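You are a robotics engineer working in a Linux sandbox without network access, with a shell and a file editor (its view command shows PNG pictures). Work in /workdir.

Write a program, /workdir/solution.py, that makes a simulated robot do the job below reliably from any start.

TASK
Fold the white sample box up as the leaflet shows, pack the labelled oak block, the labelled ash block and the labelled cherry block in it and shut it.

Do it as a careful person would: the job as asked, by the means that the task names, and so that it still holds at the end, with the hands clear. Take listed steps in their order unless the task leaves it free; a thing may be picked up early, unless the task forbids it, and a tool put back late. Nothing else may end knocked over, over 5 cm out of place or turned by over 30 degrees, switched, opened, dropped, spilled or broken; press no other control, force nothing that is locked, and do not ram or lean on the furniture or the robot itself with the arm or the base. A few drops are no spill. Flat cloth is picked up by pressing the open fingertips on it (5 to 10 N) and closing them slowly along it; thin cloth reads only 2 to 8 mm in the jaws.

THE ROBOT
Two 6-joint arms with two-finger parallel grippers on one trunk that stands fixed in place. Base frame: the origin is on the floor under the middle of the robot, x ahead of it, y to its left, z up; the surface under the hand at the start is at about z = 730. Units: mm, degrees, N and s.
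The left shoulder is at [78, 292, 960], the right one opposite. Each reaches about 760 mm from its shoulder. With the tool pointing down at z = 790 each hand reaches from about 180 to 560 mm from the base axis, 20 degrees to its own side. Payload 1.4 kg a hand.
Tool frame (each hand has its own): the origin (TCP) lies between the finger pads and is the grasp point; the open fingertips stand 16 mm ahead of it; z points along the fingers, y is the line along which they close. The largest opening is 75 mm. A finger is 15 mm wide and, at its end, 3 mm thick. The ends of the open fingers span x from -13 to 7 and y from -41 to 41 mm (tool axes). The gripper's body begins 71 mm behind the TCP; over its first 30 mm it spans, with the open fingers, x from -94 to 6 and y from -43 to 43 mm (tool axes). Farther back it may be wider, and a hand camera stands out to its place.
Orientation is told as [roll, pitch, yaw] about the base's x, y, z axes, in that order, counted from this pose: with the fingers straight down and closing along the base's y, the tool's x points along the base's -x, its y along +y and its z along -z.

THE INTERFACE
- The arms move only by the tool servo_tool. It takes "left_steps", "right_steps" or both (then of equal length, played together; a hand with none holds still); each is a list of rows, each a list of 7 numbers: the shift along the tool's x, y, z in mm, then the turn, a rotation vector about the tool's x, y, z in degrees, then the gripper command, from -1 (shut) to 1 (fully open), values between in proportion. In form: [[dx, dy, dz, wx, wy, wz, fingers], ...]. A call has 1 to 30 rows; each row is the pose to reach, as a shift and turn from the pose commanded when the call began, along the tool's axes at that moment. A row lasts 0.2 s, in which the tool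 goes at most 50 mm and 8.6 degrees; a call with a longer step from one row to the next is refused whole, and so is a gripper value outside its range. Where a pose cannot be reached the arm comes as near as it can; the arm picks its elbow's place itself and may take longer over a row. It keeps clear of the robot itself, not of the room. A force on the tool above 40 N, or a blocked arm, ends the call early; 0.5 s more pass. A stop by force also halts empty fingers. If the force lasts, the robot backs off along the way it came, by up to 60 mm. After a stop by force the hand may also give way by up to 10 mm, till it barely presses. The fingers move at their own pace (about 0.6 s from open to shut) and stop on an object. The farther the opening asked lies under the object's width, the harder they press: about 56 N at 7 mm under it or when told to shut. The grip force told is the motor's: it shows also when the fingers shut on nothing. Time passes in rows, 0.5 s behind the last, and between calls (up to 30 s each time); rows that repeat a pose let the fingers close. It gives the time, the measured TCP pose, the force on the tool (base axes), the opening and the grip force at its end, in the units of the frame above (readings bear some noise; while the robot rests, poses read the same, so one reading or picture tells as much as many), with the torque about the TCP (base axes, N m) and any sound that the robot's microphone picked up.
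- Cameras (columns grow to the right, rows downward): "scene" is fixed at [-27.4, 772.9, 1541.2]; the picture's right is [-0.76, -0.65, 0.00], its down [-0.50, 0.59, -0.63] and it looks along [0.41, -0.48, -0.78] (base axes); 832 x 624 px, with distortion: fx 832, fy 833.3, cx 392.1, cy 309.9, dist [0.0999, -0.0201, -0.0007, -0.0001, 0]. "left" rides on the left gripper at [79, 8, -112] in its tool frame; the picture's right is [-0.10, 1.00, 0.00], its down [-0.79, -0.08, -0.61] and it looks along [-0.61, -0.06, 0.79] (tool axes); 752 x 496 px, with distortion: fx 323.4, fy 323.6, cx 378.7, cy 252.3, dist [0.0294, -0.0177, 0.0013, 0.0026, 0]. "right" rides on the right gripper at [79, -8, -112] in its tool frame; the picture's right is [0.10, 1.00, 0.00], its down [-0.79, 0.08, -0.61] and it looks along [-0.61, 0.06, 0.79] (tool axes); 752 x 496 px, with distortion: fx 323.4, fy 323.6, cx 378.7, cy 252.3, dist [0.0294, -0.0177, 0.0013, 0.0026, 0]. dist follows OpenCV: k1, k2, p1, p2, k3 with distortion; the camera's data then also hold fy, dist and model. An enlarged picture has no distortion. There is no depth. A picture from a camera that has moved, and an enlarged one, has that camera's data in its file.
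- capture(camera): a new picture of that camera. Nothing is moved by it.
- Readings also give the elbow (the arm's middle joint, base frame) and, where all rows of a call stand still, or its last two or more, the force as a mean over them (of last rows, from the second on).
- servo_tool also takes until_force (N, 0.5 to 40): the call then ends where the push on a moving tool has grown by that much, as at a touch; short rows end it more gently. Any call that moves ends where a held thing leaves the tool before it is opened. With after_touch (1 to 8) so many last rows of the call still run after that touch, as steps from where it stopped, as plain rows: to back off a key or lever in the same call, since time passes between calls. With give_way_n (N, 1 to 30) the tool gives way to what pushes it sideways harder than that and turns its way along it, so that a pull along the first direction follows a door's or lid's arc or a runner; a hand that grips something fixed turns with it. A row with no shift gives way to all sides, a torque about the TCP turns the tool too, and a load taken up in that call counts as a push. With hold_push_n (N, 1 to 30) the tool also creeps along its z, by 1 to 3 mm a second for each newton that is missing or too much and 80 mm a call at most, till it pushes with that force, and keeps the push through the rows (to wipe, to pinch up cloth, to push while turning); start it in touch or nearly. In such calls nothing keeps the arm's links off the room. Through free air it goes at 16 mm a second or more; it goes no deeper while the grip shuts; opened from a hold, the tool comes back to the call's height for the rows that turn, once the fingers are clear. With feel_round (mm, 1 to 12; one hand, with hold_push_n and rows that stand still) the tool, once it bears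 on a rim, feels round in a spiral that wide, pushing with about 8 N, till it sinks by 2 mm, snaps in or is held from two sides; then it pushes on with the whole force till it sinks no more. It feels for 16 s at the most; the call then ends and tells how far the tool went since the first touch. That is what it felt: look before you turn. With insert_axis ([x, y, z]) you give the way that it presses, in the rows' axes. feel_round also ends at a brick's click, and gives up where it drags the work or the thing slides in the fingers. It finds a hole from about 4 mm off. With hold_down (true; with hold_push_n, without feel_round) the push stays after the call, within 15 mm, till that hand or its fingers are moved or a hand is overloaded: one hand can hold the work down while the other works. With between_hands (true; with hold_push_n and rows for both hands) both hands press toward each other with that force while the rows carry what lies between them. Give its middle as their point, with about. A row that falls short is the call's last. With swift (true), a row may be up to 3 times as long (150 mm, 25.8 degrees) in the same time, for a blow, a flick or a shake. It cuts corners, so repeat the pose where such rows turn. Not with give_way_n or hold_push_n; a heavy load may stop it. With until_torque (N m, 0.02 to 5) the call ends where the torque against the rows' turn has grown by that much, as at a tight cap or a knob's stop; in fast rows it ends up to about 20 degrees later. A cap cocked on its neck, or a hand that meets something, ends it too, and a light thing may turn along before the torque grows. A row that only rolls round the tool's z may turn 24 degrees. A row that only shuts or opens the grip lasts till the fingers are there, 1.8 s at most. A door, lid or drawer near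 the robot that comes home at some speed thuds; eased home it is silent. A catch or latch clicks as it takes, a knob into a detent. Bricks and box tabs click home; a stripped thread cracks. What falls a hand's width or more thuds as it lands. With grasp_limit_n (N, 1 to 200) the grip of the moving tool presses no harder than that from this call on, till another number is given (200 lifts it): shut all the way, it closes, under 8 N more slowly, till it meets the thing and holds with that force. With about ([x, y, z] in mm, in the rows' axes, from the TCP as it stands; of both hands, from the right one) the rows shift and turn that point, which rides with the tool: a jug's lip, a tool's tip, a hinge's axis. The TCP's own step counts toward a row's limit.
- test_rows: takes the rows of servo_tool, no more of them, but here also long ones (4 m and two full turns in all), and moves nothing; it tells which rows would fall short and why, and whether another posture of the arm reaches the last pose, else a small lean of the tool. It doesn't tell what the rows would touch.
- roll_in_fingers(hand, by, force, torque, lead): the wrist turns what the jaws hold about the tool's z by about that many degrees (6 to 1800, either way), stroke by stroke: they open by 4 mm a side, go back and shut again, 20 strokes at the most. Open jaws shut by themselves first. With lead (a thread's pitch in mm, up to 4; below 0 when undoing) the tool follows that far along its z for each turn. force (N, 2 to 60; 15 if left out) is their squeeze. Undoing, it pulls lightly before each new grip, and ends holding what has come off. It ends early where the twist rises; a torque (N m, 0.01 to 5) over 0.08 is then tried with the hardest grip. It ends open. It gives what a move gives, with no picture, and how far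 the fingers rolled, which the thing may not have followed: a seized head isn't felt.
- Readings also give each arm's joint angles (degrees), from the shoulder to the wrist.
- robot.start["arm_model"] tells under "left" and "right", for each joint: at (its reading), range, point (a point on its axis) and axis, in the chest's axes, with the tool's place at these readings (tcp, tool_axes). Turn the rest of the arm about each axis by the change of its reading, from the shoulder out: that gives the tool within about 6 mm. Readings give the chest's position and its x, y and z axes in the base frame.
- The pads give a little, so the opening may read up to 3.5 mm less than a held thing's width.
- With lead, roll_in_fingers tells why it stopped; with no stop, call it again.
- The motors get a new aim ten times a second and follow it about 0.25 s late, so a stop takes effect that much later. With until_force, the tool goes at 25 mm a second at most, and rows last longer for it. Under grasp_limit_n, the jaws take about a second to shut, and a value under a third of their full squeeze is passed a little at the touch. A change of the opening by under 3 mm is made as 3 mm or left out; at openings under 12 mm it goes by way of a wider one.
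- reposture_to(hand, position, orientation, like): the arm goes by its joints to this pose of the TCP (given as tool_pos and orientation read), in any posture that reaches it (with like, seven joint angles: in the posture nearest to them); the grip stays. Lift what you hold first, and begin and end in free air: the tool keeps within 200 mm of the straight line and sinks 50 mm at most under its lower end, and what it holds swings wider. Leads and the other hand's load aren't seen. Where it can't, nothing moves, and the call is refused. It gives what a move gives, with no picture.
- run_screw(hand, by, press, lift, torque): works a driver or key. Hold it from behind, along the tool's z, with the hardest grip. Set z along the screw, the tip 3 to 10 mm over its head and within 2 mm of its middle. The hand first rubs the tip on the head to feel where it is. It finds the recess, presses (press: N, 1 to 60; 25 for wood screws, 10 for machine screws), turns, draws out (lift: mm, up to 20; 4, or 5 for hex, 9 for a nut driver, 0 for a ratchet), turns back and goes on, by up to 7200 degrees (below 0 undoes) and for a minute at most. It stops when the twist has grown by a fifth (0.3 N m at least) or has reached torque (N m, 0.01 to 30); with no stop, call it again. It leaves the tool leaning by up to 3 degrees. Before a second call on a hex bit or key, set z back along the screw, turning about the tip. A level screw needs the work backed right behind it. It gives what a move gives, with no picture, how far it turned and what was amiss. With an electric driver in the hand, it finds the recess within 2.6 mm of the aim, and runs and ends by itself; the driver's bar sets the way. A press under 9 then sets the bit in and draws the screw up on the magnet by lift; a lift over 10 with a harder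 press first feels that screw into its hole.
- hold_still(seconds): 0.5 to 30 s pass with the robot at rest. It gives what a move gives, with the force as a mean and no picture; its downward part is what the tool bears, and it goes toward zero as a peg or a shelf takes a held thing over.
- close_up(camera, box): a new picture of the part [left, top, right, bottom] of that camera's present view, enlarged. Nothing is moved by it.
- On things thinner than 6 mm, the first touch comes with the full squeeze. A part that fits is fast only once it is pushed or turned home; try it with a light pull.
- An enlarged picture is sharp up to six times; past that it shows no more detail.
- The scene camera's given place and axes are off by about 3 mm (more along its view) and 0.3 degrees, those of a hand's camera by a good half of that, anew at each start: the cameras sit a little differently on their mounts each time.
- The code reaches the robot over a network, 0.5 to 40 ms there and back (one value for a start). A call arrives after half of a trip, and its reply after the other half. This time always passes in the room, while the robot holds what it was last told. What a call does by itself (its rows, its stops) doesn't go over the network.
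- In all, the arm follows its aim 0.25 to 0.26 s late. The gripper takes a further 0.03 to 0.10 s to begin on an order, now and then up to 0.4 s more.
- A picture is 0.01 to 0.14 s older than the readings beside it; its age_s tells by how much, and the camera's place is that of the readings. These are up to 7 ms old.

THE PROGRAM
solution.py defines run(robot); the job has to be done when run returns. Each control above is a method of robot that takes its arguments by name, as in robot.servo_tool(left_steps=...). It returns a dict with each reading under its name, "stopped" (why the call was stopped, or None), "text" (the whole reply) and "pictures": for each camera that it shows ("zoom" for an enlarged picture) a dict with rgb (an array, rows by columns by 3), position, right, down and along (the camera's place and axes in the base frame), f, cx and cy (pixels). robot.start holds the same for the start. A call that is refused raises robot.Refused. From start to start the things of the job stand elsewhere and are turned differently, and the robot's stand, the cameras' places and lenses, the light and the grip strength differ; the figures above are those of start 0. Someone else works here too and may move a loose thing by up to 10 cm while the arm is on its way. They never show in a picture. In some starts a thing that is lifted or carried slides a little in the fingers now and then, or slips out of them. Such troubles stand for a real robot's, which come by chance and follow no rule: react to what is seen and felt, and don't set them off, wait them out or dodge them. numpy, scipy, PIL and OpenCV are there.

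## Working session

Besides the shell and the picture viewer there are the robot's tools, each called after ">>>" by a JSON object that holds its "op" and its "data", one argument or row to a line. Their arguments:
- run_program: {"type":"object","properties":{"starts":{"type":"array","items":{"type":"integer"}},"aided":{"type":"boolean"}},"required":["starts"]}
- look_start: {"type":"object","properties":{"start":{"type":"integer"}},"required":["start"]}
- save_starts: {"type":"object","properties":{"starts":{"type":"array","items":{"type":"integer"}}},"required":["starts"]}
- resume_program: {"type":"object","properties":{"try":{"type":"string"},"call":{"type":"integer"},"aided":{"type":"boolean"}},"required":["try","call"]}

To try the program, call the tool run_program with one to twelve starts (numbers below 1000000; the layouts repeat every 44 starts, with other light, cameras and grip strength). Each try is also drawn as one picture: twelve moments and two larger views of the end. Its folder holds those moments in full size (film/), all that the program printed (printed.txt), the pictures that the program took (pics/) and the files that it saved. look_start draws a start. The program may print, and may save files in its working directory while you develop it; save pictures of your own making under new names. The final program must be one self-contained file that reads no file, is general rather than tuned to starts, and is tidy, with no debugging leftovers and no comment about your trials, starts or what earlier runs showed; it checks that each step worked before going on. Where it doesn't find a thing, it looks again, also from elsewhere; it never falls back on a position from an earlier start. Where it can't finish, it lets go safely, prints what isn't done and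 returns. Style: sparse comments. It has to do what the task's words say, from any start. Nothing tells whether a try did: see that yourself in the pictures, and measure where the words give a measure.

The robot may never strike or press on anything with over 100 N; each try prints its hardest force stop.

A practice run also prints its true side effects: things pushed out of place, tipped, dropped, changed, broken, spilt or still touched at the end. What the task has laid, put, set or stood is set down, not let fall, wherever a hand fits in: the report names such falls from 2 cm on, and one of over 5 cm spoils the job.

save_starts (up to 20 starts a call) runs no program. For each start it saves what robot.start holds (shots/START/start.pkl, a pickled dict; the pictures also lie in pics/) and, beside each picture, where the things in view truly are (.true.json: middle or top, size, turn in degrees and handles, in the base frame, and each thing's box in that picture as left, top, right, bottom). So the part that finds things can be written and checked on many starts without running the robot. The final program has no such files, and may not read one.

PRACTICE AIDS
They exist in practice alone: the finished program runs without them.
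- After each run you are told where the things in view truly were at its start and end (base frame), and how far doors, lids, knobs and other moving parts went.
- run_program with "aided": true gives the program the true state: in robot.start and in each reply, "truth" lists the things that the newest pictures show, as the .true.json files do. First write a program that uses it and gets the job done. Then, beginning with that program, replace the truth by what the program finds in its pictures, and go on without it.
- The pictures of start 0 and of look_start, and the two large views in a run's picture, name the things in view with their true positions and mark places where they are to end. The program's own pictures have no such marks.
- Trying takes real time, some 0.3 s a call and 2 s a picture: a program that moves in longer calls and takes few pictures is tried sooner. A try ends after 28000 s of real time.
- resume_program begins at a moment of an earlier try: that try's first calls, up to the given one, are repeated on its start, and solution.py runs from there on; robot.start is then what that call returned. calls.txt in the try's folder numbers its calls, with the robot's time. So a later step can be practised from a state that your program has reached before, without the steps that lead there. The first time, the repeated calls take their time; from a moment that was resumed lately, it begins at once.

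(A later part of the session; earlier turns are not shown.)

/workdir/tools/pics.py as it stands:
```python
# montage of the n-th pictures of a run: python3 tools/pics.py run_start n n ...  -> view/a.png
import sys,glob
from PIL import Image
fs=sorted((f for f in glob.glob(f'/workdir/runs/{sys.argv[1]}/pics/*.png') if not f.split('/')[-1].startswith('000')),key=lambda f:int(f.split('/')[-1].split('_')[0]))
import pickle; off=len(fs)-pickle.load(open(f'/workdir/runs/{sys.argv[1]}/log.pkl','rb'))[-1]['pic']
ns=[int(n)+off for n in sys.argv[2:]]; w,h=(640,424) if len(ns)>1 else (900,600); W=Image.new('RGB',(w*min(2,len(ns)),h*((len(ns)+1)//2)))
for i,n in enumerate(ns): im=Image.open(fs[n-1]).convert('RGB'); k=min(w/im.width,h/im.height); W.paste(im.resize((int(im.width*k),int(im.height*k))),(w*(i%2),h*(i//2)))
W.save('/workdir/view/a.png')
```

```bash
cd /workdir; cat src/core.py; cat tools/brief.py
```

```text
"""Folds the sample box, packs the three blocks in it and shuts it."""
import re
from collections import Counter, namedtuple
from contextlib import suppress
from itertools import product

import cv2
import numpy as np
from scipy.ndimage import map_coordinates
from scipy.spatial.distance import cdist
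from scipy.spatial.transform import Rotation

TABLE = 730.0
UP = np.array([0.0, 0.0, 1.0])
NONE = np.zeros(3)


class Trouble(Exception):
    """A step that could not be done."""


class NoWay(Trouble):
    """No clear way was found."""


# ---------------------------------------------------------------- geometry

def vec(*values):
    return np.array(values, float)


def unit(v):
    return np.asarray(v, float) / np.linalg.norm(v)


def rv(degrees):
    return cv2.Rodrigues(np.radians(np.asarray(degrees, float)))[0]


def turn_of(R):
    w = vec(R[2, 1] - R[1, 2], R[0, 2] - R[2, 0], R[1, 0] - R[0, 1]) / 2
    sine, cosine = np.linalg.norm(w), (np.trace(R) - 1) / 2
    if cosine < -0.99:
        return np.degrees(cv2.Rodrigues(np.ascontiguousarray(R))[0].ravel())
    return np.degrees(w * (np.arctan2(sine, cosine) / sine if sine > 1e-9 else 1.0))


def T(R=np.eye(3), p=NONE):
    M = np.eye(4)
    M[:3, :3] = R
    M[:3, 3] = p
    return M


def inv(M):
    return T(M[:3, :3].T, -M[:3, :3].T @ M[:3, 3])


def apply(M, points):
    return np.asarray(points, float) @ M[:3, :3].T + M[:3, 3]


def about(point, degrees):
    R = rv(degrees)
    return T(R, point - R @ point)


def squared(R):
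    U, _, V = np.linalg.svd(R)
    return U @ V


def blend(A, B, share):
    R = A[:3, :3] @ rv(turn_of(A[:3, :3].T @ B[:3, :3]) * share)
    return T(R, A[:3, 3] + (B[:3, 3] - A[:3, 3]) * share)


def gap(A, B):
    return np.linalg.norm(B[:3, 3] - A[:3, 3]), np.linalg.norm(turn_of(A[:3, :3].T @ B[:3, :3]))


def flat_pose(x, y, yaw, z=TABLE):
    return T(rv([0, 0, yaw]), [x, y, z])


def yaw_of(M):
    return np.degrees(np.arctan2(M[1, 0], M[0, 0]))


def wrap(angle, period=360.0):
    return (angle + period / 2) % period - period / 2


def cos(degrees):
    return np.cos(np.radians(degrees))


def sin(degrees):
    return np.sin(np.radians(degrees))


# ---------------------------------------------------------------- the arms

DOWN = np.diag([-1.0, 1.0, -1.0])
TIP = vec(1.5, 0, 16)
JOINTS = [0, 1, 3, 4, 5, 6]
STIFFNESS = np.radians([80, 80, 80, 10, 10, 10])  # N m per degree
FRICTION = vec(0.25, 1.0, 0.6, 0.5, 0.48, 0.42)  # degrees of lag
GIVE = 0.16  # mm per N that the readings don't show

# A pose of the tool, the force it is to exert at the tool point `at`, and its opening.
Aim = namedtuple('Aim', 'pose force at opening', defaults=(NONE, TIP, None))


def stacked(aims):
    return Aim(*(np.array(column, float) for column in zip(*aims)))


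def moved(frame, aim):
    return aim._replace(pose=frame @ aim.pose, force=aim.force @ frame[:3, :3].T)


def lifted(aim, height):
    return aim._replace(pose=T(p=UP * height) @ aim.pose, force=NONE)


def pressing(aim, press, sideways=NONE):
    return aim._replace(pose=T(p=-UP * GIVE * press) @ aim.pose, force=sideways - press * UP)


def placed(point, R, at=TIP):
    return T(R, np.asarray(point, float) - R @ at)


def leaning(heading, lean):
    """Fingers level with each other, pointing down and by `lean` toward the heading."""
    return rv([0, 0, heading]) @ rv([0, -lean, 0]) @ DOWN


def sole(lean):
    return vec(1.5 + 5.5 * np.clip(lean / 5, -1, 1), 0, 16)


class Kinematics:
    def __init__(self, model, chest):
        self.axes = np.array([unit(a) for a in np.array(model['axis'])[JOINTS]])
        self.points = p = np.array(model['point'])[JOINTS] + chest
        self.zero = np.array(model['at'])[JOINTS]
        self.limits = np.array(model['range'], float)[JOINTS]
        self.tool = T(squared(np.array(model['tool_axes']).T), np.array(model['tcp']) + chest)
        wrist = p[5] + self.axes[5] * ((p[4] - p[5]) @ self.axes[5])
        self.wrist = apply(inv(self.tool), wrist)
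        self.lengths = np.linalg.norm([p[2] - p[1], p[3] - p[2], wrist - p[3]], axis=1)
        self.neck = np.linalg.norm((p[1] - p[0])[:2])
        shapes = self.shape(self.pose(self.zero + np.eye(7, 6, -1)))[0]
        self.signs = np.sign(np.diag(shapes[1:] - shapes[0]))
        self.origin = self.zero - self.signs * shapes[0]

    def chain(self, q):
        """The tool's pose, and each joint's axis and a point on it; q may hold many postures."""
        M, axes, points = np.broadcast_to(np.eye(4), q.shape[:-1] + (4, 4)), [], []
        for axis, point, angle in zip(self.axes, self.points, (q - self.zero).T):
            axes.append(M[..., :3, :3] @ axis)
            points.append(M[..., :3, :3] @ point + M[..., :3, 3])
            K = np.zeros((4, 4))
            K[:3] = np.c_[np.cross(np.eye(3), axis), np.cross(point, axis)]
            M = M @ (np.eye(4) + np.multiply.outer(sin(angle), K) + np.multiply.outer(1 - cos(angle), K @ K))
        return M @ self.tool, np.stack(axes, -2), np.stack(points, -2)

    def pose(self, q):
        return self.chain(q)[0]

    def torques(self, q, force, at):
        M, axes, points = self.chain(q)
        point = (M[..., :3, :3] @ at[..., None])[..., 0] + M[..., :3, 3]
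        return (np.cross(axes, point[..., None, :] - points) * force[..., None, :]).sum(-1) / 1000

    def shape(self, poses):
        """For many poses at once: the links' angles, the reach left, and shoulder, elbow and wrist points."""
        upper, fore, hand = self.lengths
        x, z = poses[:, :3, 0], poses[:, :3, 2]
        wrist = poses[:, :3, :3] @ self.wrist + poses[:, :3, 3]
        heading = np.arctan2(*(wrist - self.points[0])[:, 1::-1].T)
        out = np.c_[np.cos(heading), np.sin(heading), 0 * heading]

        def ray(rise):
            return out * np.cos(rise)[:, None] + UP * np.sin(rise)[:, None]
        shoulder = vec(*self.points[0][:2], self.points[1][2]) + self.neck * out
        pitch = np.arctan2((z * out).sum(1), -z[:, 2]) - np.pi / 2
        knuckle = wrist - hand * ray(pitch)
        d = knuckle - shoulder
        span = np.linalg.norm(d, axis=1)
        rise = np.arctan2(d[:, 2], (d * out).sum(1)) + np.arccos(
            np.clip((upper ** 2 + span ** 2 - fore ** 2) / (2 * upper * span), -1, 1))
        bend = np.arccos(np.clip((span ** 2 - upper ** 2 - fore ** 2) / (2 * upper * fore), -1, 1))
        across = ray(pitch + np.pi / 2)
        sway = np.arcsin(np.clip((z * np.cross(UP, out)).sum(1), -1, 1))
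        roll = np.arctan2((np.cross(x, across) * z).sum(1), -(x * across).sum(1))
        angles = np.degrees(np.c_[heading, rise, bend, rise - bend - pitch, sway, roll])
        return angles, upper + fore - span, (shoulder, shoulder + upper * ray(rise), knuckle, wrist, across)

    def inverse(self, poses):
        """Joint angles for each pose, and the degrees left to the nearest limit."""
        angles, reach, _ = self.shape(poses)
        q = self.origin + self.signs * angles
        slack = np.minimum(q - self.limits[:, 0], self.limits[:, 1] - q).min(1)
        return q, np.minimum(slack, reach / 2 - 1)


class Arm:
    """Plans in true coordinates and makes up for joint offsets, friction and softness."""

    def __init__(self, cell, hand):
        start = cell.robot.start
        self.cell, self.hand = cell, hand
        self.kin = Kinematics(start['arm_model'][hand], vec(0, 0, round(start['chest position'][2])))
        self.offset, self.bias, self.lag = np.zeros(6), vec(0, 0, -0.3, 0, 0, 0), FRICTION.copy()
        self.opening, self.adrift, self.laden = self.read('opening'), False, False
        self.rest, self.brace, self.floor = vec(-15, -5, 95, 70, 90, 0), None, 0.0
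        self.mount = inv(self.kin.pose(self.joints())) @ camera_pose(start['pictures'][hand])
        self.restart()

    def read(self, name):
        return self.cell.reply[f'{self.hand}_{name}']

    def joints(self):
        return np.array(self.read('joint angles'))[JOINTS]

    def read_pose(self):
        roll, pitch, yaw = self.read('orientation')
        return T(rv([0, 0, yaw]) @ rv([0, pitch, 0]) @ rv([roll, 0, 0]) @ DOWN, self.read('tool_pos'))

    def restart(self):
        self.sent, self.q = self.read_pose(), self.joints()
        self.side, self.torque, self.force = np.zeros(6), np.zeros(6), NONE

    def pose(self):
        return self.kin.pose(self.joints() + self.offset)

    def goal(self):
        return self.kin.pose(self.q + self.offset)

    def command(self, q, torque):
        self.side = np.clip(self.side + (q - self.q) / 0.05, -1, 1)
        self.q, self.torque = q, torque
        row = {self: (self.kin.pose(q + self.bias + self.lag * self.side + torque / STIFFNESS), self.opening)}
        if self.brace:
            arm, hold = self.brace
            row.update(arm.command(arm.q, arm.kin.torques(arm.q, hold.force - self.force * (0.5, 0.5, 0), hold.at)))
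        return row

    def solve(self, pose):
        (q,), (slack,) = self.kin.inverse(pose[None])
        if slack < -4:
            raise Trouble('a pose is out of the %s arm\'s reach' % self.hand)
        return q - self.offset

    def row(self, aim):
        q, self.force = self.solve(aim.pose), aim.force
        return self.command(q, self.kin.torques(q, aim.force, aim.at))

    def move(self, *aims, step=30.0, turn=6.0, hold=0, ease=False, **options):
        """Goes through the aims in straight lines."""
        rows = []
        for aim in aims:
            self.solve(aim.pose)
        for aim in aims:
            A, B, torque, force = self.goal() @ T(p=aim.at), aim.pose @ T(p=aim.at), self.torque, self.force
            change = np.abs(self.kin.torques(self.q, aim.force, aim.at) - torque).max()
            count = int(np.ceil(max(*np.divide(gap(A, B), (step, turn)), change / 0.7, 1.0) - 0.01))
            self.opening = self.opening if aim.opening is None else aim.opening
            shares = np.arange(1, count + 1) / count
            if ease and aim is aims[-1]:
                shares = np.r_[shares[:-1], 1 - vec(0.45, 0.15, 0.03, 0) / count]
            for share in shares:
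                q = self.kin.inverse((blend(A, B, share) @ T(p=-aim.at))[None])[0][0] - self.offset
                self.force = force + share * (aim.force - force)
                rows.append(self.command(q, torque + share * (self.kin.torques(q, aim.force, aim.at) - torque)))
        self.send(rows + rows[-1:] * hold, **options)

    def follow(self, aims, limit=8.0, gain=0.7, **options):
        """Goes from aim to aim against a load, adding what force it takes to stay on the way."""
        extra = NONE
        for aim in aims:
            self.move(aim._replace(force=aim.force + extra), **options)
            SPY.watch and told(SPY.watch, 'step %s' % (aim.force + extra).round(1), True)  #D
            levers = self.kin.torques(self.q, np.eye(3), aim.at)
            give = levers / STIFFNESS @ levers.T * np.radians(1000) + GIVE * np.eye(3)
            extra = extra + gain * np.linalg.solve(give, apply(aim.pose, aim.at) - apply(self.pose(), aim.at))
            extra = extra * min(1, limit / np.linalg.norm(extra))

    def swing(self, *stops, pace=7.0):
        rows = []
        for q in stops:
            start = self.q
            count = int(np.ceil(max(np.abs((q - start) / [0.8, 0.8, 1, 1, 1, 1.2]).max() / pace, 1)))
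            rows += [self.command(start + (q - start) * (i + 1) / count, np.zeros(6)) for i in range(count)]
        self.send(rows, grasp_limit_n=200)

    def grip(self, opening, hold=0, **options):
        self.opening = opening
        self.send([self.command(self.q, self.torque)] * (1 + hold), **options)

    def settle(self, within=1.5):
        """In free air, corrects what the readings say is left of the way."""
        for _ in range(2):
            shift, turn = gap(self.pose() @ T(p=TIP), self.goal() @ T(p=TIP))
            if shift < within and turn < 0.4 * within:
                return
            error = np.clip(self.q - self.joints(), -1.2, 1.2)
            before = self.bias + self.lag * self.side
            self.side = np.where(np.abs(error) > 0.25, np.sign(error), self.side)
            self.bias = np.clip(self.bias + 0.5 * error, -1.2, 1.2)
            after = self.bias + self.lag * self.side
            self.send([{self: (self.kin.pose(self.q + before + (after - before) * share), self.opening)}
                       for share in (0.55, 0.8, 0.93, 1.0)])

    def send(self, rows, **options):
        """Each row tells the pose to command and the opening, for this arm and for one that braces it."""
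        arms, again, stride = list(rows[0]), 0, 49.0
        while rows:
            steps, last = [], {arm: arm.sent for arm in arms}
            for row in rows:
                count = int(max(max(np.divide(gap(last[arm], row[arm][0]), (stride, 8.4))) for arm in arms)) + 1
                steps += [{arm: (blend(last[arm], row[arm][0], (i + 1) / count), row[arm][1]) for arm in arms}
                          for i in range(count)]
                last = {arm: row[arm][0] for arm in arms}
            tables, rows = {}, steps[30:]
            for arm in arms:
                back, table = inv(arm.sent), tables.setdefault(arm.hand + '_steps', [])
                for arm.sent, opening in (step[arm] for step in steps[:30]):
                    D = back @ arm.sent
                    table.append([float(x) for x in (*D[:3, 3], *turn_of(D[:3, :3]), np.clip(opening / 37.5 - 1, -1, 1))])
            reply = self.cell.order('servo_tool', **tables, **options)
            short = [float(mm) + 4 * float(degrees)
                     for mm, degrees in re.findall(r'short by ([\d.]+) mm and ([\d.]+) degrees', reply['text'])]
            for arm in arms:
                arm.adrift |= bool(short or reply['stopped'])
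            # A pad that merely comes off the card stops the call too; the push is then built up again gently.
            parted = re.search(r'row (\d+).*left the tool', reply['stopped'] or '')
            if parted and not self.laden and again < 4:
                rows, again, stride = steps[max(int(parted.group(1)) - 2, 0):], again + 1, 10.0
                for arm in arms:
                    arm.sent = arm.read_pose()
            elif reply['stopped'] or max(short, default=0) > 12 or 'would meet' in reply['text']:
                for arm in arms:
                    arm.restart()
                raise Trouble('the %s arm was stopped' % self.hand)

    def anchor(self):
        """In free air after a stop: commands a known pose, from which the rows count again."""
        R = self.sent[:3, :3] @ DOWN
        angles = np.degrees([np.arctan2(R[2, 1], R[2, 2]), -np.arcsin(R[2, 0]), np.arctan2(R[1, 0], R[0, 0])])
        with suppress(self.cell.robot.Refused):
            self.cell.order('reposture_to', hand=self.hand, position=self.sent[:3, 3].tolist(), orientation=angles.tolist(),
                            like=list(self.read('joint angles')))
            self.adrift = False
# one line per stroke: python3 tools/brief.py run_start [from_call [to_call]]
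import sys,re
a=int(sys.argv[2]) if len(sys.argv)>2 else 0; b=int(sys.argv[3]) if len(sys.argv)>3 else 99999
out=[]
for l in open(f'/workdir/runs/{sys.argv[1]}/log.txt'):
    m=re.match(r'(\d+) +(.*)',l.rstrip())
    if not m: out.append('\n'+l.rstrip()[:120]); continue
    n,t=int(m[1]),m[2]
    if not a<=n<=b or re.match('-- ck|glance|touch|level|searched|blocks|left|right|calib',t): continue
    t=re.sub(r'\s+',' ',t); t=re.sub(r'\.0\b','',t); t=re.sub(r'(\d)\.(?=[ \]])',r'\1',t)
    if t.startswith('DO'): out.append('\n%d '%n+re.sub(r'hold.*at','at',t[3:]).replace(', ',',').replace('left','L').replace('right','R').replace('score ','s').replace('front ear','fe').replace('back ear','be'))
    elif t.startswith('check'): out.append('> '+' '.join(re.findall(r'\S+~-?\d+',t))+(' '+re.search('BAD.*',t)[0] if 'BAD' in t else ''))
    elif re.match('==|carry|slide|pack|END|board',t): out.append('\n%d '%n+t)
    elif t.startswith('peek'): out.append(t[5:])
    elif re.match('!!|TROUBLE',t): out.append(t[:60])
    else: out.append(re.sub(r' box\(.*\)','',re.sub(r'\[.*\] ?| p\d+|g ','',t)).strip()+';')
print(' '.join(out))
```

```bash
cd /workdir; python3 tools/brief.py 085_start35 833 | cut -c1-260 | head -70
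```

```text
> front~89 inner~53 BAD inner:54/179 
833 == folding the lid's flaps t1466 cpu173 wall2049 
833 Pinch wing+ L [0,-1,0,0] s27 at [394 100 27] shut 64.1 13.7; top 0 29.4 p239 top=78; > wing+~0 
854 Pinch wing+ L [0,1,0,0] s23 at [396 102 27] shut 68.2 11.2; top 0 19.9 p245 wing+=8; > wing+~8 
872 Pinch wing+ L [0,1,0,0] s23 at [397 103 27] shut 63.9 9.5; top 0 18.5 p251; > wing+~7 
890 Pinch wing+ L [-30,-1,0,0] s20 at [393 100 30] shut 65.5 15.1; top 36.4 14.8 p257 wing+=24; > wing+~9 
910 Pinch wing+ L [-30,-1,0,0] s20 at [383 90 32] shut 65.1 14.2; top 36.4 15.2 p263 wing+=23; > wing+~9 
930 Pinch wing+ L [-30,-1,0,0] s15 at [378 80 35] shut 64.9 8.4; top 0 27.7 p269 wing+=12; > wing+~11 
952 Nip wing+ L [0,-1,0,0] s26 at [374 74 36] over 0 14.7 p275; > wing+~11 
975 Nip wing+ L [-30,-1,0,0] s22 at [371 70 37] over 0 14.7 p281; > wing+~12 
998 Nip wing+ L [-30,-1,0,0] s16 at [369 66 39] over 0 23.6 p287; > wing+~12 
1019 carry left side+ (0, -1, 0) 28 1 wall 2 57.9; > side+~87 side-~90 
1039 Nip wing+ L [30,1,0,0] s20 at [360 74 28] over 0 0.2 p298; > wing+~13 
1062 Nip wing+ L [0,-1,0,0] s12 at [359 72 29] over 0 23.9 p304; > wing+~12 p308 
1087 END t1937 cpu191 wall2524 mem445
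```

```bash
cd /workdir; awk '$1>=833 && $1<=1000' runs/085_start35/log.txt | cut -c1-250 | head -90; cat src/dbg.py
```

```text
833 check p236 t1466 sup 514 0.83 err [-5.   9.5  1.5] front~89.5+-0.9 inner~53.9+-5.4 |  BAD inner:54/179
833 == folding the lid's flaps t1466 cpu173 wall2049
833 -- ck
833 -- ck
833 DO Pinch wing+ left [0.0, -1.0, 0.0, 0.0] score 27 at [394. 100.  27.]
837   glance p238 [ 2.9  3.1 -0.1] sup 63 0.92
841    touch left 0.9 -0.3
843    shut g 64.1 13.7 [40.5 -1.3] [-23.5   1.3] 
846    top g 0.0 29.4 [-22.3   1. ] [-22.3   1. ] p239 top=78 box(402, 92, 25, 0)
854 check p242 t1503 sup 303 0.85 err [-5.3 12.3  2.4] wing+~0.8+-1.3 |  box(401, 90, 25, 0) 
854 -- ck
854 DO Pinch wing+ left [0.0, 1.0, 0.0, 0.0] score 23 at [396. 102.  27.]
858   glance p244 [ 0.7 -0.3 -0.4] sup 46 0.96
860    touch left 0.4 0.1
862    shut g 68.2 11.2 [41.4 -1.8] [-26.7   0.9] 
865    top g 0.0 19.9 [-26.6  -0.6] [-26.6  -0.6] p245 wing+=8 box(402, 92, 25, 0)
872 check p248 t1535 sup 330 0.84 err [-4.7 12.3  2.4] wing+~8.4+-1.5 |  
872 -- ck
872 DO Pinch wing+ left [0.0, 1.0, 0.0, 0.0] score 23 at [397. 103.  27.]
876   glance p250 [ 0.6  0.2 -0.4] sup 46 0.97
878    touch left 0.3 0.4
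880    shut g 63.9 9.5 [40.1 -1.9] [-23.8   0.4] 
883    top g 0.0 18.5 [-13.6  -0.9] [-13.6  -0.9] p251  box(398, 90, 27, 0)
890 check p254 t1570 sup 296 0.83 err [-3.9 12.2  1.9] wing+~7.2+-1.5 |  box(397, 88, 28, 0) 
890 -- ck
890 DO Pinch wing+ left [-30.0, -1.0, 0.0, 0.0] score 20 at [393. 100.  30.]
895   glance p256 [ 0.9  1.3 -0.3] sup 49 0.89
897    touch left -0.1 0.3
899    shut g 65.5 15.1 [40.1 -2.1] [-25.3   0.7] 
902    top g 36.4 14.8 [17.8 12.7] [-16.6   0.9] p257 wing+=24 box(391, 82, 29, 0)
910 check p260 t1611 sup 382 0.84 err [-4.5 12.2  2. ] wing+~9.7+-1.6 | wing+=10 box(388, 78, 30, 0) 
910 -- ck
910 DO Pinch wing+ left [-30.0, -1.0, 0.0, 0.0] score 20 at [383.  90.  32.]
915   glance p262 [ 1.1  0.8 -0.3] sup 90 0.94
917    touch left 0.2 0.5
919    shut g 65.1 14.2 [40.  -1.6] [-25.   1.] 
922    top g 36.4 15.2 [18.6 13. ] [-15.8   1.1] p263 wing+=23 box(384, 72, 32, 0)
930 check p266 t1653 sup 402 0.83 err [-4.2 11.5  1.6] wing+~9.8+-1.6 | wing+=10 box(382, 69, 33, 0) 
930 -- ck
930 DO Pinch wing+ left [-30.0, -1.0, 0.0, 0.0] score 15 at [378.  80.  35.]
935   glance p268 [ 0.6  0.5 -0.2] sup 85 0.93
939    touch left 0.2 0.7
941    shut g 64.9 8.4 [39.9 -1.4] [-24.9   1.1] 
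944    top g 0.0 27.7 [-14.5   1.4] [-14.5   1.4] p269 wing+=12 box(381, 66, 34, 0)
952 check p272 t1695 sup 370 0.78 err [-4.5 11.6  2.2] wing+~11.4+-2.1 |  box(379, 62, 34, 0) 
952 -- ck
952 DO Nip wing+ left [0.0, -1.0, 0.0, 0.0] score 26 at [374.  74.  36.]
957   glance p274 [ 0.4  0.9 -0.3] sup 59 0.92
961    touch left -0.1 0.6
967    over g 0.0 14.7 [-13.2  31.8] [-13.2  31.8] p275  box(376, 59, 36, 0)
975 check p278 t1736 sup 394 0.78 err [-4.5 11.   1.4] wing+~11.9+-2.1 |  
975 -- ck
975 DO Nip wing+ left [-30.0, -1.0, 0.0, 0.0] score 22 at [371.  70.  37.]
980   glance p280 [ 1.4  0.9 -0.1] sup 80 0.92
984    touch left 0.0 0.6
990    over g 0.0 14.7 [-12.7  32.4] [-12.7  32.4] p281  box(372, 54, 37, 0)
998 check p284 t1777 sup 386 0.77 err [-3.2 11.9  1.8] wing+~12.7+-2.4 |  
998 -- ck
998 DO Nip wing+ left [-30.0, -1.0, 0.0, 0.0] score 16 at [369.  66.  39.]

# ---------------------------------------------------------------- dev harness
import pickle, os, time, traceback, resource
np.set_printoptions(suppress=True,linewidth=170,precision=1)
TN={'front wall':'front','wall top':'top','inner wall':'inner','back wall':'back','lid':'lid','lid flap':'tuck'}
for w,t in(('left','-'),('right','+')): TN.update({w+' side':'side'+t,w+' front ear':'front ear'+t,w+' back ear':'back ear'+t,w+' lid wing':'wing'+t})
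short=lambda n:n.replace('front ear','fe').replace('back ear','be')
class Spy:
    def __init__(s,robot):
        s.r=robot; s.start=robot.start; s.Refused=robot.Refused; s.log=[]; s.n=0; s.pic=0; s.ang={}; s.said={}; s.box=None; s.pic0=0; s.blocks={}; s.t=0; s.aided='truth' in robot.start; s.ck={}; s.step=0; s.watch=None
    def __getattr__(s,name):
        def call(**kw):
            r=getattr(s.r,name)(**kw); s.n+=1; s.t=r.get('time',s.t); s.pic+=bool(r.get('pictures'))
            if r.get('pictures'):
                for t in r.get('truth') or []:
                    n=t['name'].replace('white sample box ','')
                    if n in TN: s.ang[TN[n]]=t['now']
                    if n=='white sample box': s.box=t
                    if 'block' in n: s.blocks[n[9:-6]]=t
            d={k:v for k,v in r.items() if k not in('pictures','text')}; d['kind']=name+' '+kw.get('camera',''); d['n']=s.n; d['pic']=s.pic
            d['arms']={h:{k:np.copy(v) for k,v in vars(a).items() if k in('offset','bias','opening','sent','q','side','torque','force')} for h,a in s.cell.arms.items()}
            d['box']=s.cell.box.copy(); d['angles']=dict(s.cell.angles); d['mount']={k:v.copy() for k,v in s.cell.mount_errors.items()}; s.log.append(d)
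            if r.get('stopped') or r.get('heard'): note('  !!',(r.get('stopped') or '')[:75],r.get('heard') or '')
            m=re.search(r'.{0,60}(would meet|short by).{0,110}',r.get('text') or '')
            if m: note('  !!',m[0])
            return r
        return call
SPY=None; LOG=open('log.txt','w'); T0=time.time()
def note(*a): print(SPY.n if SPY else 0,*a,file=LOG,flush=True)
def changes():
    new={n:round(v) for n,v in SPY.ang.items() if abs(v-SPY.said.get(n,0))>1.6}; SPY.said.update(new); b=SPY.box
    bb=b and (*map(round,b['centre'][:2]),round(b['yaw']),b['tilt']); old=SPY.said.get(0,(0,0,0,0)); ch=bb and np.abs(np.subtract(bb,old)).max()>1
    if ch: SPY.said[0]=bb
    return ' '.join(f'{short(n)}={v}' for n,v in new.items())+(' box%s'%(bb,) if ch else '')
def peek(c,cam='scene'):
    c.zoom() if cam=='scene' else c.robot.capture(camera=cam); note('   peek p%d'%SPY.pic,changes())
def told(w,tag,pic=False):
    if pic and SPY.aided: w.cell.zoom() if pic=='scene' else w.cell.robot.capture(camera=w.arm.hand)
    note('  ',tag,'g',w.arm.read('opening'),w.arm.read('grasp_force'),*([np.round(w.tip(),1),np.round(w.tip(-1),1)] if hasattr(w,'tip') else []),('p%d '%SPY.pic+changes()) if pic and SPY.aided else '')
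def boxerr(c):
    b=SPY.box
    return np.r_[c.box[:2,3]-b['centre'][:2],yaw_of(c.box)-b['yaw']] if b else np.r_[c.box[:2,3],yaw_of(c.box)]
def report(c,views,worked,doubts):
    f,sh=support(c,views); tb=lambda n:bend_of(SPY.ang,n) if n in SPY.ang and (n!='inner' or 'top' in SPY.ang) else None
    bad=' '.join(f'{short(n)}:{bend_of(c.angles,n):.0f}/{tb(n):.0f}' for n in CREASES if n!='top' and tb(n) is not None and abs(bend_of(c.angles,n)-tb(n))>5)
    note(f'check p{SPY.pic} t{SPY.t:.0f} sup {f:.0f} {sh:.2f} err',boxerr(c),' '.join(f'{short(n)}~{bend_of(c.angles,n):.1f}+-{doubts[n]:.1f}' for n in worked),'|',changes(),'BAD '+bad if bad else '')
def glanced(c,views,last):
    D=inv(last)@c.box; note('  glance p%d'%SPY.pic,np.r_[D[:2,3],yaw_of(D)],'sup %.0f %.2f'%support(c,views[:1]))
def calibrated(c,views,frame,score):
    note('calibrated',[v.name[0] for v in views].count('l'),[v.name[0] for v in views].count('r'),'err',boxerr(c),'leaflet',frame[:2,3],round(score),'slip',np.round(np.std([v.slip for v in views if v.arm],0),2).tolist(),'min share %.2f'%min(support(c,[v])[1] for v in views))
    for h,a in c.arms.items(): note('  ',h,a.offset,c.mount_errors[h])
def spotted(c,view,blocks):
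    def e(b):
        t=min(SPY.blocks.items(),key=lambda t:np.linalg.norm(b.pose[:2,3]-t[1]['centre'][:2]),default=None)
        return (t[0],b.pose[:3,3]-t[1]['centre'],round(wrap(yaw_of(b.pose)-t[1]['yaw']))) if t else (b.pose[:3,3],round(yaw_of(b.pose)))
    note('  blocks p%d'%SPY.pic,*[x for b in blocks for x in (b.name,*e(b),'m%.0f'%b.misfit,';')])
def tell(c,ch):
    w=ch.work; note('DO',type(w).__name__,getattr(w,'name',''),w.arm.hand,[float(x) for x in w.key[2:]],'score',round(ch.score),*[x for h in ch.holds for x in ('hold',apply(h.pose,h.at)[:2],h.pose[:3,2],h.force[2].round())],'at',np.r_[c.box[:2,3],yaw_of(c.box)].round())
def checkpoint(c):
    SPY.ck[SPY.n]=pickle.dumps(dict(cell={k:v for k,v in vars(c).items() if k not in('robot','arms','failures','chosen')},arms={h:{k:v for k,v in vars(a).items() if k not in('cell','kin','brace')} for h,a in c.arms.items()},step=SPY.step,pic=SPY.pic))
    note('-- ck')
    if LIMIT and SPY.n>LIMIT: raise KeyError('limit')
def stage(c,steps):
    SPY.step=len(STEPS)-STEPS.index(steps[0]); note('==',steps[0][0],'t%.0f'%SPY.t,'cpu%.0f wall%.0f'%(time.process_time(),time.time()-T0)); checkpoint(c)
def begin(robot,steps):
    global SPY
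    SPY=Spy(robot)
    if RESUME:
        old=pickle.load(open(f'/workdir/runs/{RESUME[0]}/ck.pkl','rb')); SPY.start=old['start']; SPY.n=RESUME[1]; SPY.ck={k:v for k,v in old['ck'].items() if k<=SPY.n}; st=pickle.loads(old['ck'][SPY.n])
    c=SPY.cell=Cell(SPY)
    if RESUME:
        vars(c).update(st['cell']); steps=steps[RESUME[2] if len(RESUME)>2 else -st['step']:]
        for h,a in c.arms.items(): vars(a).update(st['arms'][h])
    if STOP: steps=steps[:len(steps)-(len(STEPS)-STOP)]
    return c,steps
def finish(c):
    peek(c); note('END t%.0f cpu%.0f wall%.0f mem%d'%(SPY.t,time.process_time(),time.time()-T0,resource.getrusage(0).ru_maxrss/1000))
_run=run
def run(robot):
    try: _run(robot)
    except Exception: note(traceback.format_exc()); print(traceback.format_exc()[-600:])
    finally:
        pickle.dump(SPY.log,open('log.pkl','wb')); pickle.dump(dict(start=SPY.start,ck=SPY.ck),open('ck.pkl','wb'))
RESUME=None; STOP=0; LIMIT=0
```

```bash
cd /workdir; python3 tools/pics.py 085_start35 239 245 257 269 275 281
```

```text
(no output)
```

View /workdir/view/a.png

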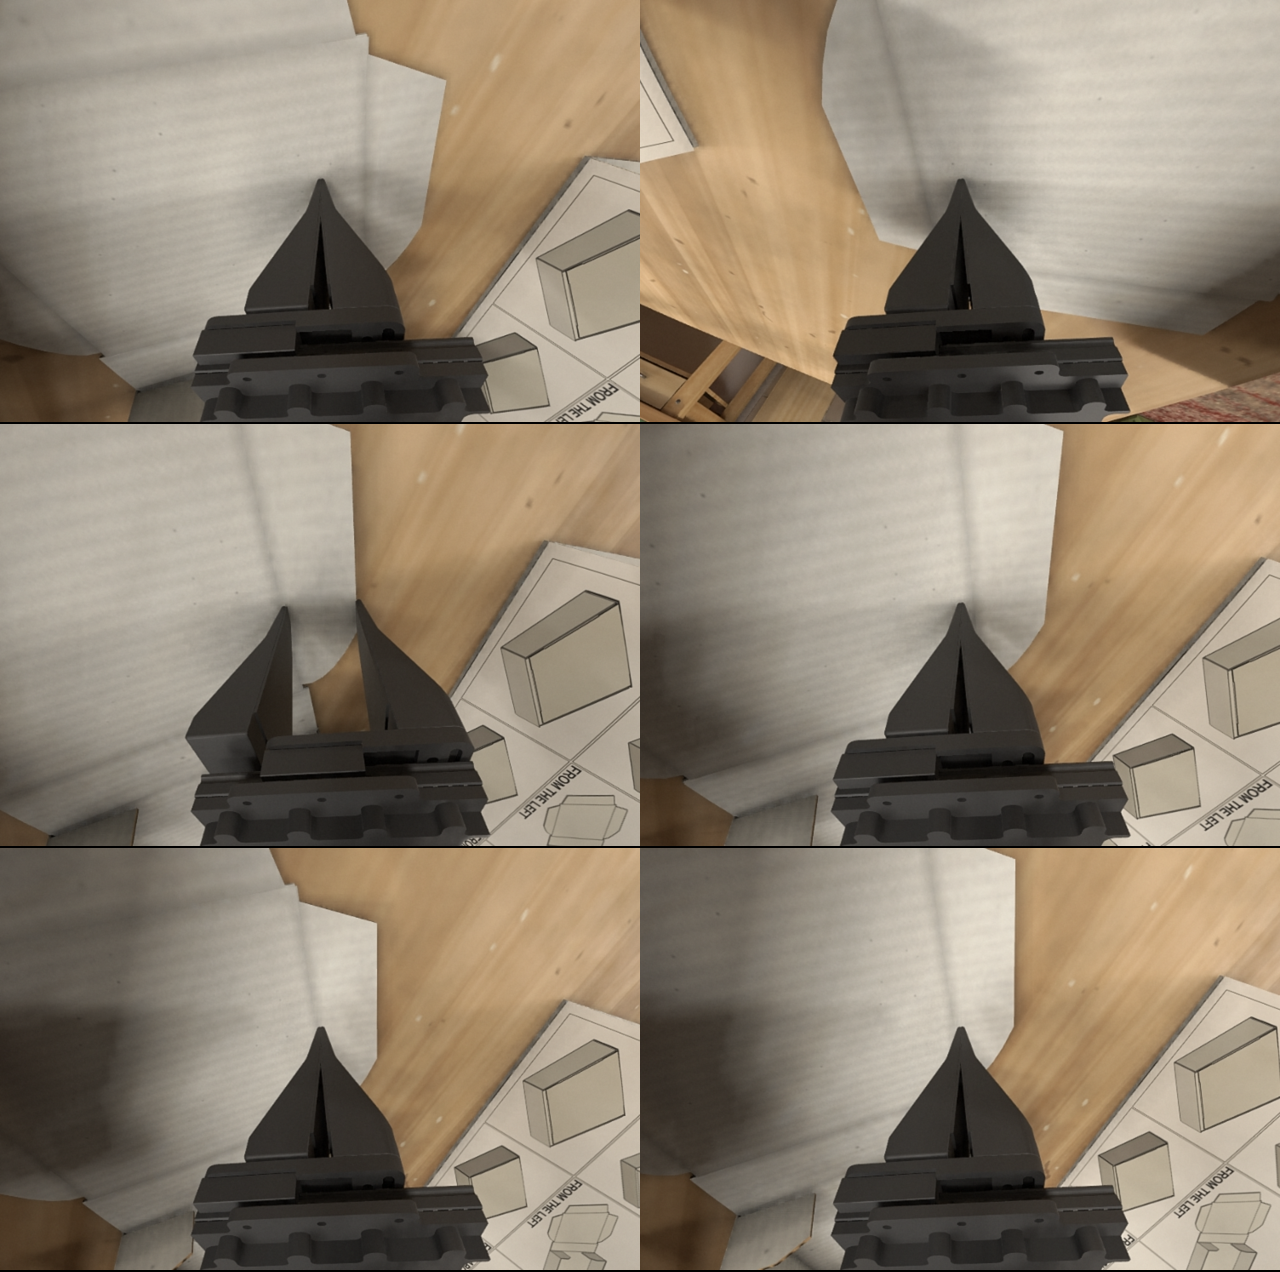

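```bash
cd /workdir; for s in 7 9 19 3 14; do echo "#### $s"; n=$(grep -m1 "== folding the lid" runs/085_start$s/log.txt | cut -d' ' -f1); [ -n "$n" ] && python3 tools/brief.py 085_start$s $n | cut -c1-330; done
```

```text
#### 7
> front~89 inner~57 BAD inner:57/179 fe-:76/90 
604 == folding the lid's flaps t1114 cpu158 wall1491 
604 Pinch wing+ L [-30,-1,0,0] s25 at [337 146 26] shut 67.3 11.9; top 0 17.6 p174; > wing+~0 BAD be-:36/92 
625 Pinch wing+ L [-30,-1,0,0] s19 at [338 145 27] shut 66.6 14; top 0 0 p180 wing+=11; > wing+~10 BAD be-:37/92 
645 Pinch wing+ L [-30,-1,0,0] s19 at [338 142 27] shut 67 9.8; top 36.4 8.3 p186 wing+=25; > wing+~16 BAD be-:38/92 
664 Nip wing+ L [-30,-1,0,0] s25 at [325 131 28] !! stopped in row 22 (left hand): the held thing left the to over 0 39.6 p192 wing+=28; > wing+~27 BAD be-:39/92 
685 Nip wing+ L [-30,-1,0,0] s8 at [317 125 30] !! stopped in row 19 (left hand): the held thing left the to !! stopped in row 5 (left hand): the held thing left the too over 2.5 19.4 p198 wing+=108; > wing+~59 BAD be-:39/92 
708 carry left side+ (0, -1, 0) 28 1 wall 2.2 51.5; > side+~90 side-~90 
728 Pinch wing- L [-30,-1,0,0] s17 at [340 173 -9] shut 64.4 10.6; top 57.2 7.2 p209 wing-=33; > wing-~13 
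749 Nip wing- L [-30,-1,0,0] s25 at [338 174 -9] !! stopped in row 24 (left hand): the held thing left the to over 2.2 51 p215 wing-=106; > wing-~59 
772 Pinch tuck L [0,-1,0,0] s27 at [343 177 -10] shut 69.5 14.9; top 61.9 7.8 p221 tuck=36; > tuck~14 BAD tuck:14/36 
794 Nip tuck L [0,-1,0,0] s27 at [343 178 -10] !! stopped in row 24 (left hand): the held thing left the to over 0 39.5 p227 tuck=27; > tuck~26 
817 Nip tuck L [0,-1,0,0] s28 at [338 160 -10] !! stopped in row 12 (left hand): the held thing left the to !! stopped in row 14 (left hand): the held thing left the to over 2.2 51.5 p233 tuck=107; > tuck~59 BAD tuck:59/107 
841 Hook tuck L [25,-1,0,22] s26 at [336 157 -11] over 29.5 0 p241 tuck=172; > tuck~102 
869 == packing the blocks t1548 cpu177 wall1979 
869 carry left side+ (0, -1, 0) 28 1 wall 2.2 50.9; > side+~87 side-~90 
890 Put R [1,24] s22 at [357 126 -18] 
896 pack 0 3 oak 38 u 53 [ 0.4 0 -0.9] [-0.1 0 15.5] held 0 39.2 touch 1.1; TROUBLE the block is not in the jaws p253 >  
920 pack 0 3 oak 43 u 53 [ 0.4 0 -0.9] [-0.1 0 15.5] held 0 37.8 touch 1.2; TROUBLE the block is not in the jaws p260 >  
954 pack 0 3 oak 46 u 53 [ 0.4 0 -0.9] [-0.1 0 15.5] held 0 38.2 touch 2.4; TROUBLE the block is not in the jaws p270 >  
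989 pack 0 3 oak 50 u 53 [ 0.4 0 -0.9] [-0.1 0 15.5] held 0 36.3 touch 2.7; TROUBLE the block is not in the jaws p280 >  
1024 pack 0 3 oak 54 u 53 [ 0.4 0 -0.9] [-0.1 0 15.5] held 0 21.1 touch 1.7; TROUBLE the block is not in the jaws p290 >  
1059 pack 0 3 oak 59 u 53 [ 0.6 0 -0.8] [-3.7 0 15.1] held 0 39.2 touch 0.5; TROUBLE the block is not in the jaws p300 >  
1094 pack 0 3 oak 64 u 53 [ 0.4 0 -0.9] [-0.1 0 15.5] held 0 31.7 touch 3.2; TROUBLE the block is not in the jaws p310 >  
1129 pack 0 3 oak 69 u 53 [ 0.4 0 -0.9] [-0.1 0 15.5] held 0 31 touch 2.5; TROUBLE the block is not in the jaws p320 >  
1164 pack 0 3 oak 59 u 53 [ 0.4 0 -0.9] [-0.1 0 15.5] held 0 16.7 touch 2.1; TROUBLE the block is not in the jaws p330 >  
1199 pack 0 3 oak 67 u 53 [ 0.4 0 -0.9] [-25.1 0 15.5] held 0 18.3 touch 3.2; TROUBLE the block is not in the jaws p340 >  
1234 pack 0 3 oak 70 u 53 [ 0.6 0 -0.8] [-3.7 0 15.1] held 0 39.4 touch 1.9; TROUBLE the block is not in the jaws p350 >  
1269 pack 0 3 oak 76 u 53 [ 0.6 0 -0.8] [21.3 0 15.1] TROUBLE a block has moved p360 >  
1295 pack 0 3 oak 91 u 53 [ 0.4 0 -0.9] [-0.1 0 15.5] held 0 39.6 touch 3.6; TROUBLE the block is not in the jaws p370 >  
1330 pack 0 3 oak 87 u 53 [ 0.7 0 -0.7] [-7.2 0 13.9] held 0 38.6 touch -0.4; TROUBLE the block is not in the jaws p380 >  
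1355 pack 0 3 oak 88 u 53 [ 0.4 0 -0.9] [24.9 0 15.5] TROUBLE a block has moved p387 >  
1370 pack 0 3 oak 91 u 53 [ 0.2 0 -1 ] [-21.5 0 15.1] held 0 39.1 touch 2.7; TROUBLE the block is not in the jaws p394 >  p398 
1391 END t2313 cpu226 wall2698 mem421
#### 9
> front~89 inner~128 BAD inner:128/179 fe+:99/90 fe-:-32/90 
789 == folding the lid's flaps t1439 cpu552 wall3173 
789 Pinch wing+ L [0,-1,0,0] s27 at [413 123 27] shut 63.7 11.6; top 0 0.6 p219 wing+=3; > wing+~3 
808 Pinch wing+ L [0,-1,0,0] s27 at [414 124 27] shut 64.1 8.4; top 19.1 0 p225 wing+=13; > wing+~13 
829 Nip wing+ L [0,-1,0,0] s28 at [412 119 28] !! stopped in row 23 (left hand): the held thing left the to over 0 40.8 p231 wing+=19; > wing+~18 
852 Nip wing+ L [0,-1,0,0] s28 at [405 115 30] !! stopped in row 20 (left hand): the held thing left the to over 2.2 53.1 p237 wing+=108; > wing+~60 
875 carry left side- (0, -1, 0) 28 1 wall 2.2 52.8; > side+~90 side-~90 
895 Pinch wing- L [30,1,0,0] s20 at [436 123 9] shut 64.1 13.3; top 0 11 p248 wing-=8; > wing-~8 
915 Pinch wing- L [30,1,0,0] s19 at [434 122 9] shut 59 13.2; top 51.8 7.8 p254 wing-=44; > wing-~20 
935 Nip wing- L [30,1,0,0] s20 at [434 122 9] !! stopped in row 18 (left hand): the force on the tool pass TROUBLE the left arm was stopped p260 wing-=32 box(433, 126, 9, 0) > wing-~20 
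956 Nip wing- L [0,-1,0,0] s22 at [440 123 9] over 2.2 52.9 p266 wing-=108; > wing-~60 
976 Pinch tuck L [0,-1,0,0] s27 at [451 127 9] shut 69.5 11.3; top 59 7.9 p272 tuck=35; > tuck~13 BAD tuck:14/35 
997 Nip tuck L [0,-1,0,0] s27 at [451 128 9] over 6.8 12 p278 tuck=82; > tuck~44 
1018 Nip tuck L [0,-1,0,0] s27 at [455 113 8] over 2.9 10.6 p284 lid=2 tuck=105; > tuck~58 
1038 Hook tuck L [25,-1,0,22] s24 at [460 110 8] over 30.6 0.1 p292 tuck=172; > tuck~102 
1064 == packing the blocks t1899 cpu570 wall3635 
1064 carry left side- (0, -1, 0) 28 1 wall 2.2 52.5; > side+~87 side-~90 
1082 Put R [1,24] s19 at [438 53 -17] 
1088 pack 0 3 oak 35 u 53 [ 0.6 0 -0.8] [-3.7 0 15.1] held 0 23.7 touch -0.9; TROUBLE the block is not in the jaws p304 >  
1112 pack 0 3 oak 38 u 53 [ 0.7 0 -0.7] [-7.2 0 13.9] held 41 37.1 touch -1.1; p311 >  
1143 pack 1 2 ash 42 u -53 [ 0.2 0 -1 ] [ 3.5 0 15.1] held 0 17.5 touch 0.2; TROUBLE the block is not in the jaws p318 >  
1167 pack 1 2 ash 46 u -53 [ 0.2 0 -1 ] [ 3.5 0 15.1] held 0 32.1 touch 0; TROUBLE the block is not in the jaws p325 >  
1194 pack 1 2 ash 54 u -53 [ 0.2 0 -1 ] [ 3.5 0 15.1] held 0 40.4 touch 1.4; TROUBLE the block is not in the jaws p333 >  
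1220 pack 1 2 ash 54 u -53 [ 0.6 0 -0.8] [-3.7 0 15.1] held 0 28.1 touch -1.1; TROUBLE the block is not in the jaws p340 >  
1244 pack 1 2 ash 61 u -53 [ 0.2 0 -1 ] [ 3.5 0 15.1] held 0 27.6 touch -1.2; TROUBLE the block is not in the jaws p347 >  
1270 pack 1 2 ash 64 u -53 [ 0.2 0 -1 ] [ 3.5 0 15.1] held 0 41.2 touch 0.8; TROUBLE the block is not in the jaws p354 >  
1296 pack 1 2 ash 69 u -53 [ 0.2 0 -1 ] [-21.5 0 15.1] held 0 15.8 touch 1.5; TROUBLE the block is not in the jaws p361 >  
1322 pack 1 2 ash 68 u -53 [ 0.4 0 -0.9] [24.9 0 15.5] held 0 25.2 touch -1; TROUBLE the block is not in the jaws p368 >  
1348 pack 1 2 ash 75 u -53 [ 0.2 0 -1 ] [ 3.5 0 15.1] held 0 30.3 touch 0.6; TROUBLE the block is not in the jaws p375 >  
1374 pack 1 2 ash 87 u -53 [ 0.2 0 -1 ] [ 3.5 0 15.1] held 0 18.5 touch 0.7; TROUBLE the block is not in the jaws p382 >  
1400 pack 1 2 ash 85 u -53 [ 0.4 0 -0.9] [24.9 0 15.5] held 0 15.9 touch -1.4; TROUBLE the block is not in the jaws p389 >  
1426 pack 1 2 ash 92 u -53 [ 0.6 0 -0.8] [-3.7 0 15.1] held 0 16.8 touch -0.9; TROUBLE the block is not in the jaws p396 >  
1450 pack 1 2 ash 91 u -53 [ 0.4 0 -0.9] [-0.1 0 15.5] held 0 30.1 touch -1.4; TROUBLE the block is not in the jaws p403 >  
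1476 pack 1 2 ash 106 u -53 [ 0.4 0 -0.9] [-0.1 0 15.5] held 0 31.3 touch -0.3; TROUBLE the block is not in the jaws p410 >  p414 
1499 END t2537 cpu600 wall4146 mem460
#### 19
> front~88 inner~174 BAD fe+:-64/90 fe-:77/90 
1064 == folding the lid's flaps t1965 cpu432 wall3322 
1064 Pinch wing+ L [0,-1,0,0] s27 at [425 130 36] shut 58.6 11; top 0 46 p288; > wing+~-0 
1085 Pinch wing+ L [-30,-1,0,0] s22 at [426 130 37] shut 59.3 14.8; top 0 3.8 p294 wing+=5; > wing+~4 
1105 Pinch wing+ L [-30,-1,0,0] s22 at [426 128 38] shut 58.1 9.7; top 0 28.4 p300 wing+=7; > wing+~6 
1127 Pinch wing+ L [-30,-1,0,0] s22 at [428 128 38] shut 62.4 13.9; top 0 34.1 p306; > wing+~6 
1149 Pinch wing+ L [30,-1,0,0] s18 at [422 119 40] shut 61.1 10.1; top 0 24.3 p312; > wing+~5 
1168 Pinch wing+ L [0,-1,0,0] s14 at [410 110 41] shut 60.3 12.1; top 0 0.1 p318; > wing+~7 
1188 Pinch wing+ L [0,-1,0,0] s13 at [411 109 42] shut 66.5 12.6; top 0 28.5 p324 wing+=10; > wing+~9 > wing+~9 
1212 Pinch wing+ L [-30,-1,0,0] s13 at [410 103 44] shut 64 10.6; top 36.4 8.6 p333 wing+=24; > wing+~18 BAD wing+:18/10 
1232 Nip wing+ L [-30,-1,0,0] s25 at [405 93 46] over 0 27.6 p339; > wing+~12 
1255 Nip wing+ L [-30,-1,0,0] s19 at [403 89 47] over 0 8.3 p345 wing+=12; > wing+~12 
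1277 Nip wing+ L [-30,-1,0,0] s13 at [402 85 48] over 0 6.1 p351; > wing+~11 
1300 Nip wing+ L [-30,-1,0,0] s5 at [400 82 48] over 2 52.2 p357 wing+=107; > wing+~60 
1323 carry left side- (0, -1, 0) 28 1 wall 2.1 60.4; > side+~87 side-~93 
1343 Pinch wing- L [30,1,0,0] s16 at [419 52 9] shut 62.6 10; top 0 9.6 p368; > wing-~2 
1363 Pinch wing- L [30,1,0,0] s5 at [414 50 10] shut 65.2 13.7; top 0 8.4 p374; > wing-~1 
1382 carry left side- (0, -1, 0) 28 1 wall 2 59.9; > side+~87 side-~93 
1401 Pinch wing- L [0,-1,0,0] s23 at [419 50 0] shut 65.1 16.5; top 0 45.7 p385; > wing-~2 
1422 Pinch wing- L [-30,-1,0,0] s18 at [416 52 1] shut 62.5 16.1; top 0 0 p391; > wing-~2 
1443 Pinch wing- L [0,1,0,0] s14 at [415 55 1] shut 64 17.3; top 0 29.4 p397; > wing-~2 
1463 Pinch wing- L [30,1,0,0] s5 at [410 53 2] shut 66.6 17.2; top 0.4 0.1 p403; > wing-~2 
1483 carry left side+ (0, -1, 15) 24 1 wall 2.1 59.9; > side+~87 side-~93 
1501 Pinch wing- L [-30,-1,0,0] s9 at [329 150 -18] shut 64.3 16.6; top 0 32 p414 wing-=8; > wing-~9 
1522 Pinch wing- L [-30,-1,0,0] s9 at [329 153 -17] shut 65.8 15.3; top 49.7 7.8 p420 wing-=37; > wing-~16 
1543 Nip wing- L [0,-1,0,0] s28 at [330 152 -18] over 2 60.1 p426 wing-=109; > wing-~62 
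1564 Pinch tuck L [0,-1,0,0] s27 at [333 152 -18] shut 65.8 15.4; top 0 4.7 p432 tuck=8; > tuck~7 
1585 Pinch tuck L [0,-1,0,0] s27 at [334 152 -18] shut 65.9 12.5; top 36.7 13 p438 tuck=27; > tuck~11 
1605 Nip tuck L [0,-1,0,0] s27 at [329 136 -19] over 1.9 60.3 p444 tuck=109; > tuck~61 
1624 Hook tuck L [0,-1,0,8] s27 at [330 135 -19] over 29.8 1.1 p452 tuck=172; > tuck~95 
1652 == packing the blocks t3032 cpu474 wall4354 
1652 Put R [1,24] s6 at [332 135 -19] 
1658 pack 0 3 oak 38 u 53 [ 0.4 0 -0.9] [-0.1 0 15.5] held 41 34.4 touch -4.2; p459 >  
1687 pack 1 2 ash 38 u -53 [ 0.4 0 -0.9] [-0.1 0 15.5] held 40.9 34.8 touch -4.3; p466 >  
1717 pack 2 1 cherry 39 u 2 [ 0.4 0 -0.9] [-0.1 0 15.5] held 41 34.7 touch -4.4; p473 >  
1749 == shutting the lid t3175 cpu480 wall4465 
1749 Lift L [1,8] s8 at [331 135 -19] win2.6 14.2; up 2.7 14.3 top=78 inner=102 back=80 wing+=82 lid=4; > back~26 lid~3 
1778 Push L [-1,-24] s6 at [331 133 -19] 124 74.1 0.5 inner=104 lid=31; squeezed 74.6 3.4 back=91 wing+=92 wing-=108; 154 74.7 3.8 wing+=94 lid=57 wing-=110; loose 74.1 0.3 wing+=86 wing-=87; pressed 74.5 2.8 lid=75; > back~88 lid~66 wing+~54 wing-~1 BAD lid:66/76 tuck:135/94 wing+:54/87 wing-:2/88 > back~89 lid~76 wing+~140 win
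1829 Push L [-1,-24] s9 at [347 106 -14] 124 74 0 top=79 inner=100 back=86 be-=89 be+=89 lid=80 tuck=88; squeezed 74 0 lid=74; 154 74 0.1 lid=80; loose 74 0.1; pressed 73.8 0.1; > back~112 lid~44 wing+~44 wing-~-4 BAD back:113/87 lid:45/78 tuck:18/88 wing+:45/87 be-:103/89 wing-:-4/88 > back~114 lid~50 wing+~121 wing-~89 BAD bac
1886 carry right side- (0, 1, 0) 4 0.6 wall 0 46.1; > side+~102 side-~90 BAD side+:102/88 be+:137/89 wing+:139/87 be-:102/89 
1906 carry left side+ (0, 1, 0) 5 1 wall 0 45.4; > side+~90 side-~93 BAD be+:137/89 wing+:139/87 be-:102/89 
1926 carry left side- (0, -1, 30) 4 1 TROUBLE the box has moved p539 box(439, 61, 7, 0) > side+~102 side-~90 BAD side+:102/89 be+:137/89 wing+:140/87 be-:102/89 
1941 carry left side+ (0, 1, 0) 3 1 wall 0 45.6; > side+~90 side-~93 BAD be+:137/89 wing+:140/87 be-:102/89 
1962 carry left side- (0, -1, 30) 4 1 TROUBLE the box has moved p550 box(446, 45, 10, 0) > side+~102 side-~93 BAD side+:102/89 be+:137/89 wing+:140/87 be-:102/89 wing-:95/88 p554 
1980 END t3639 cpu586 wall4985 mem464
#### 3
#### 14
```

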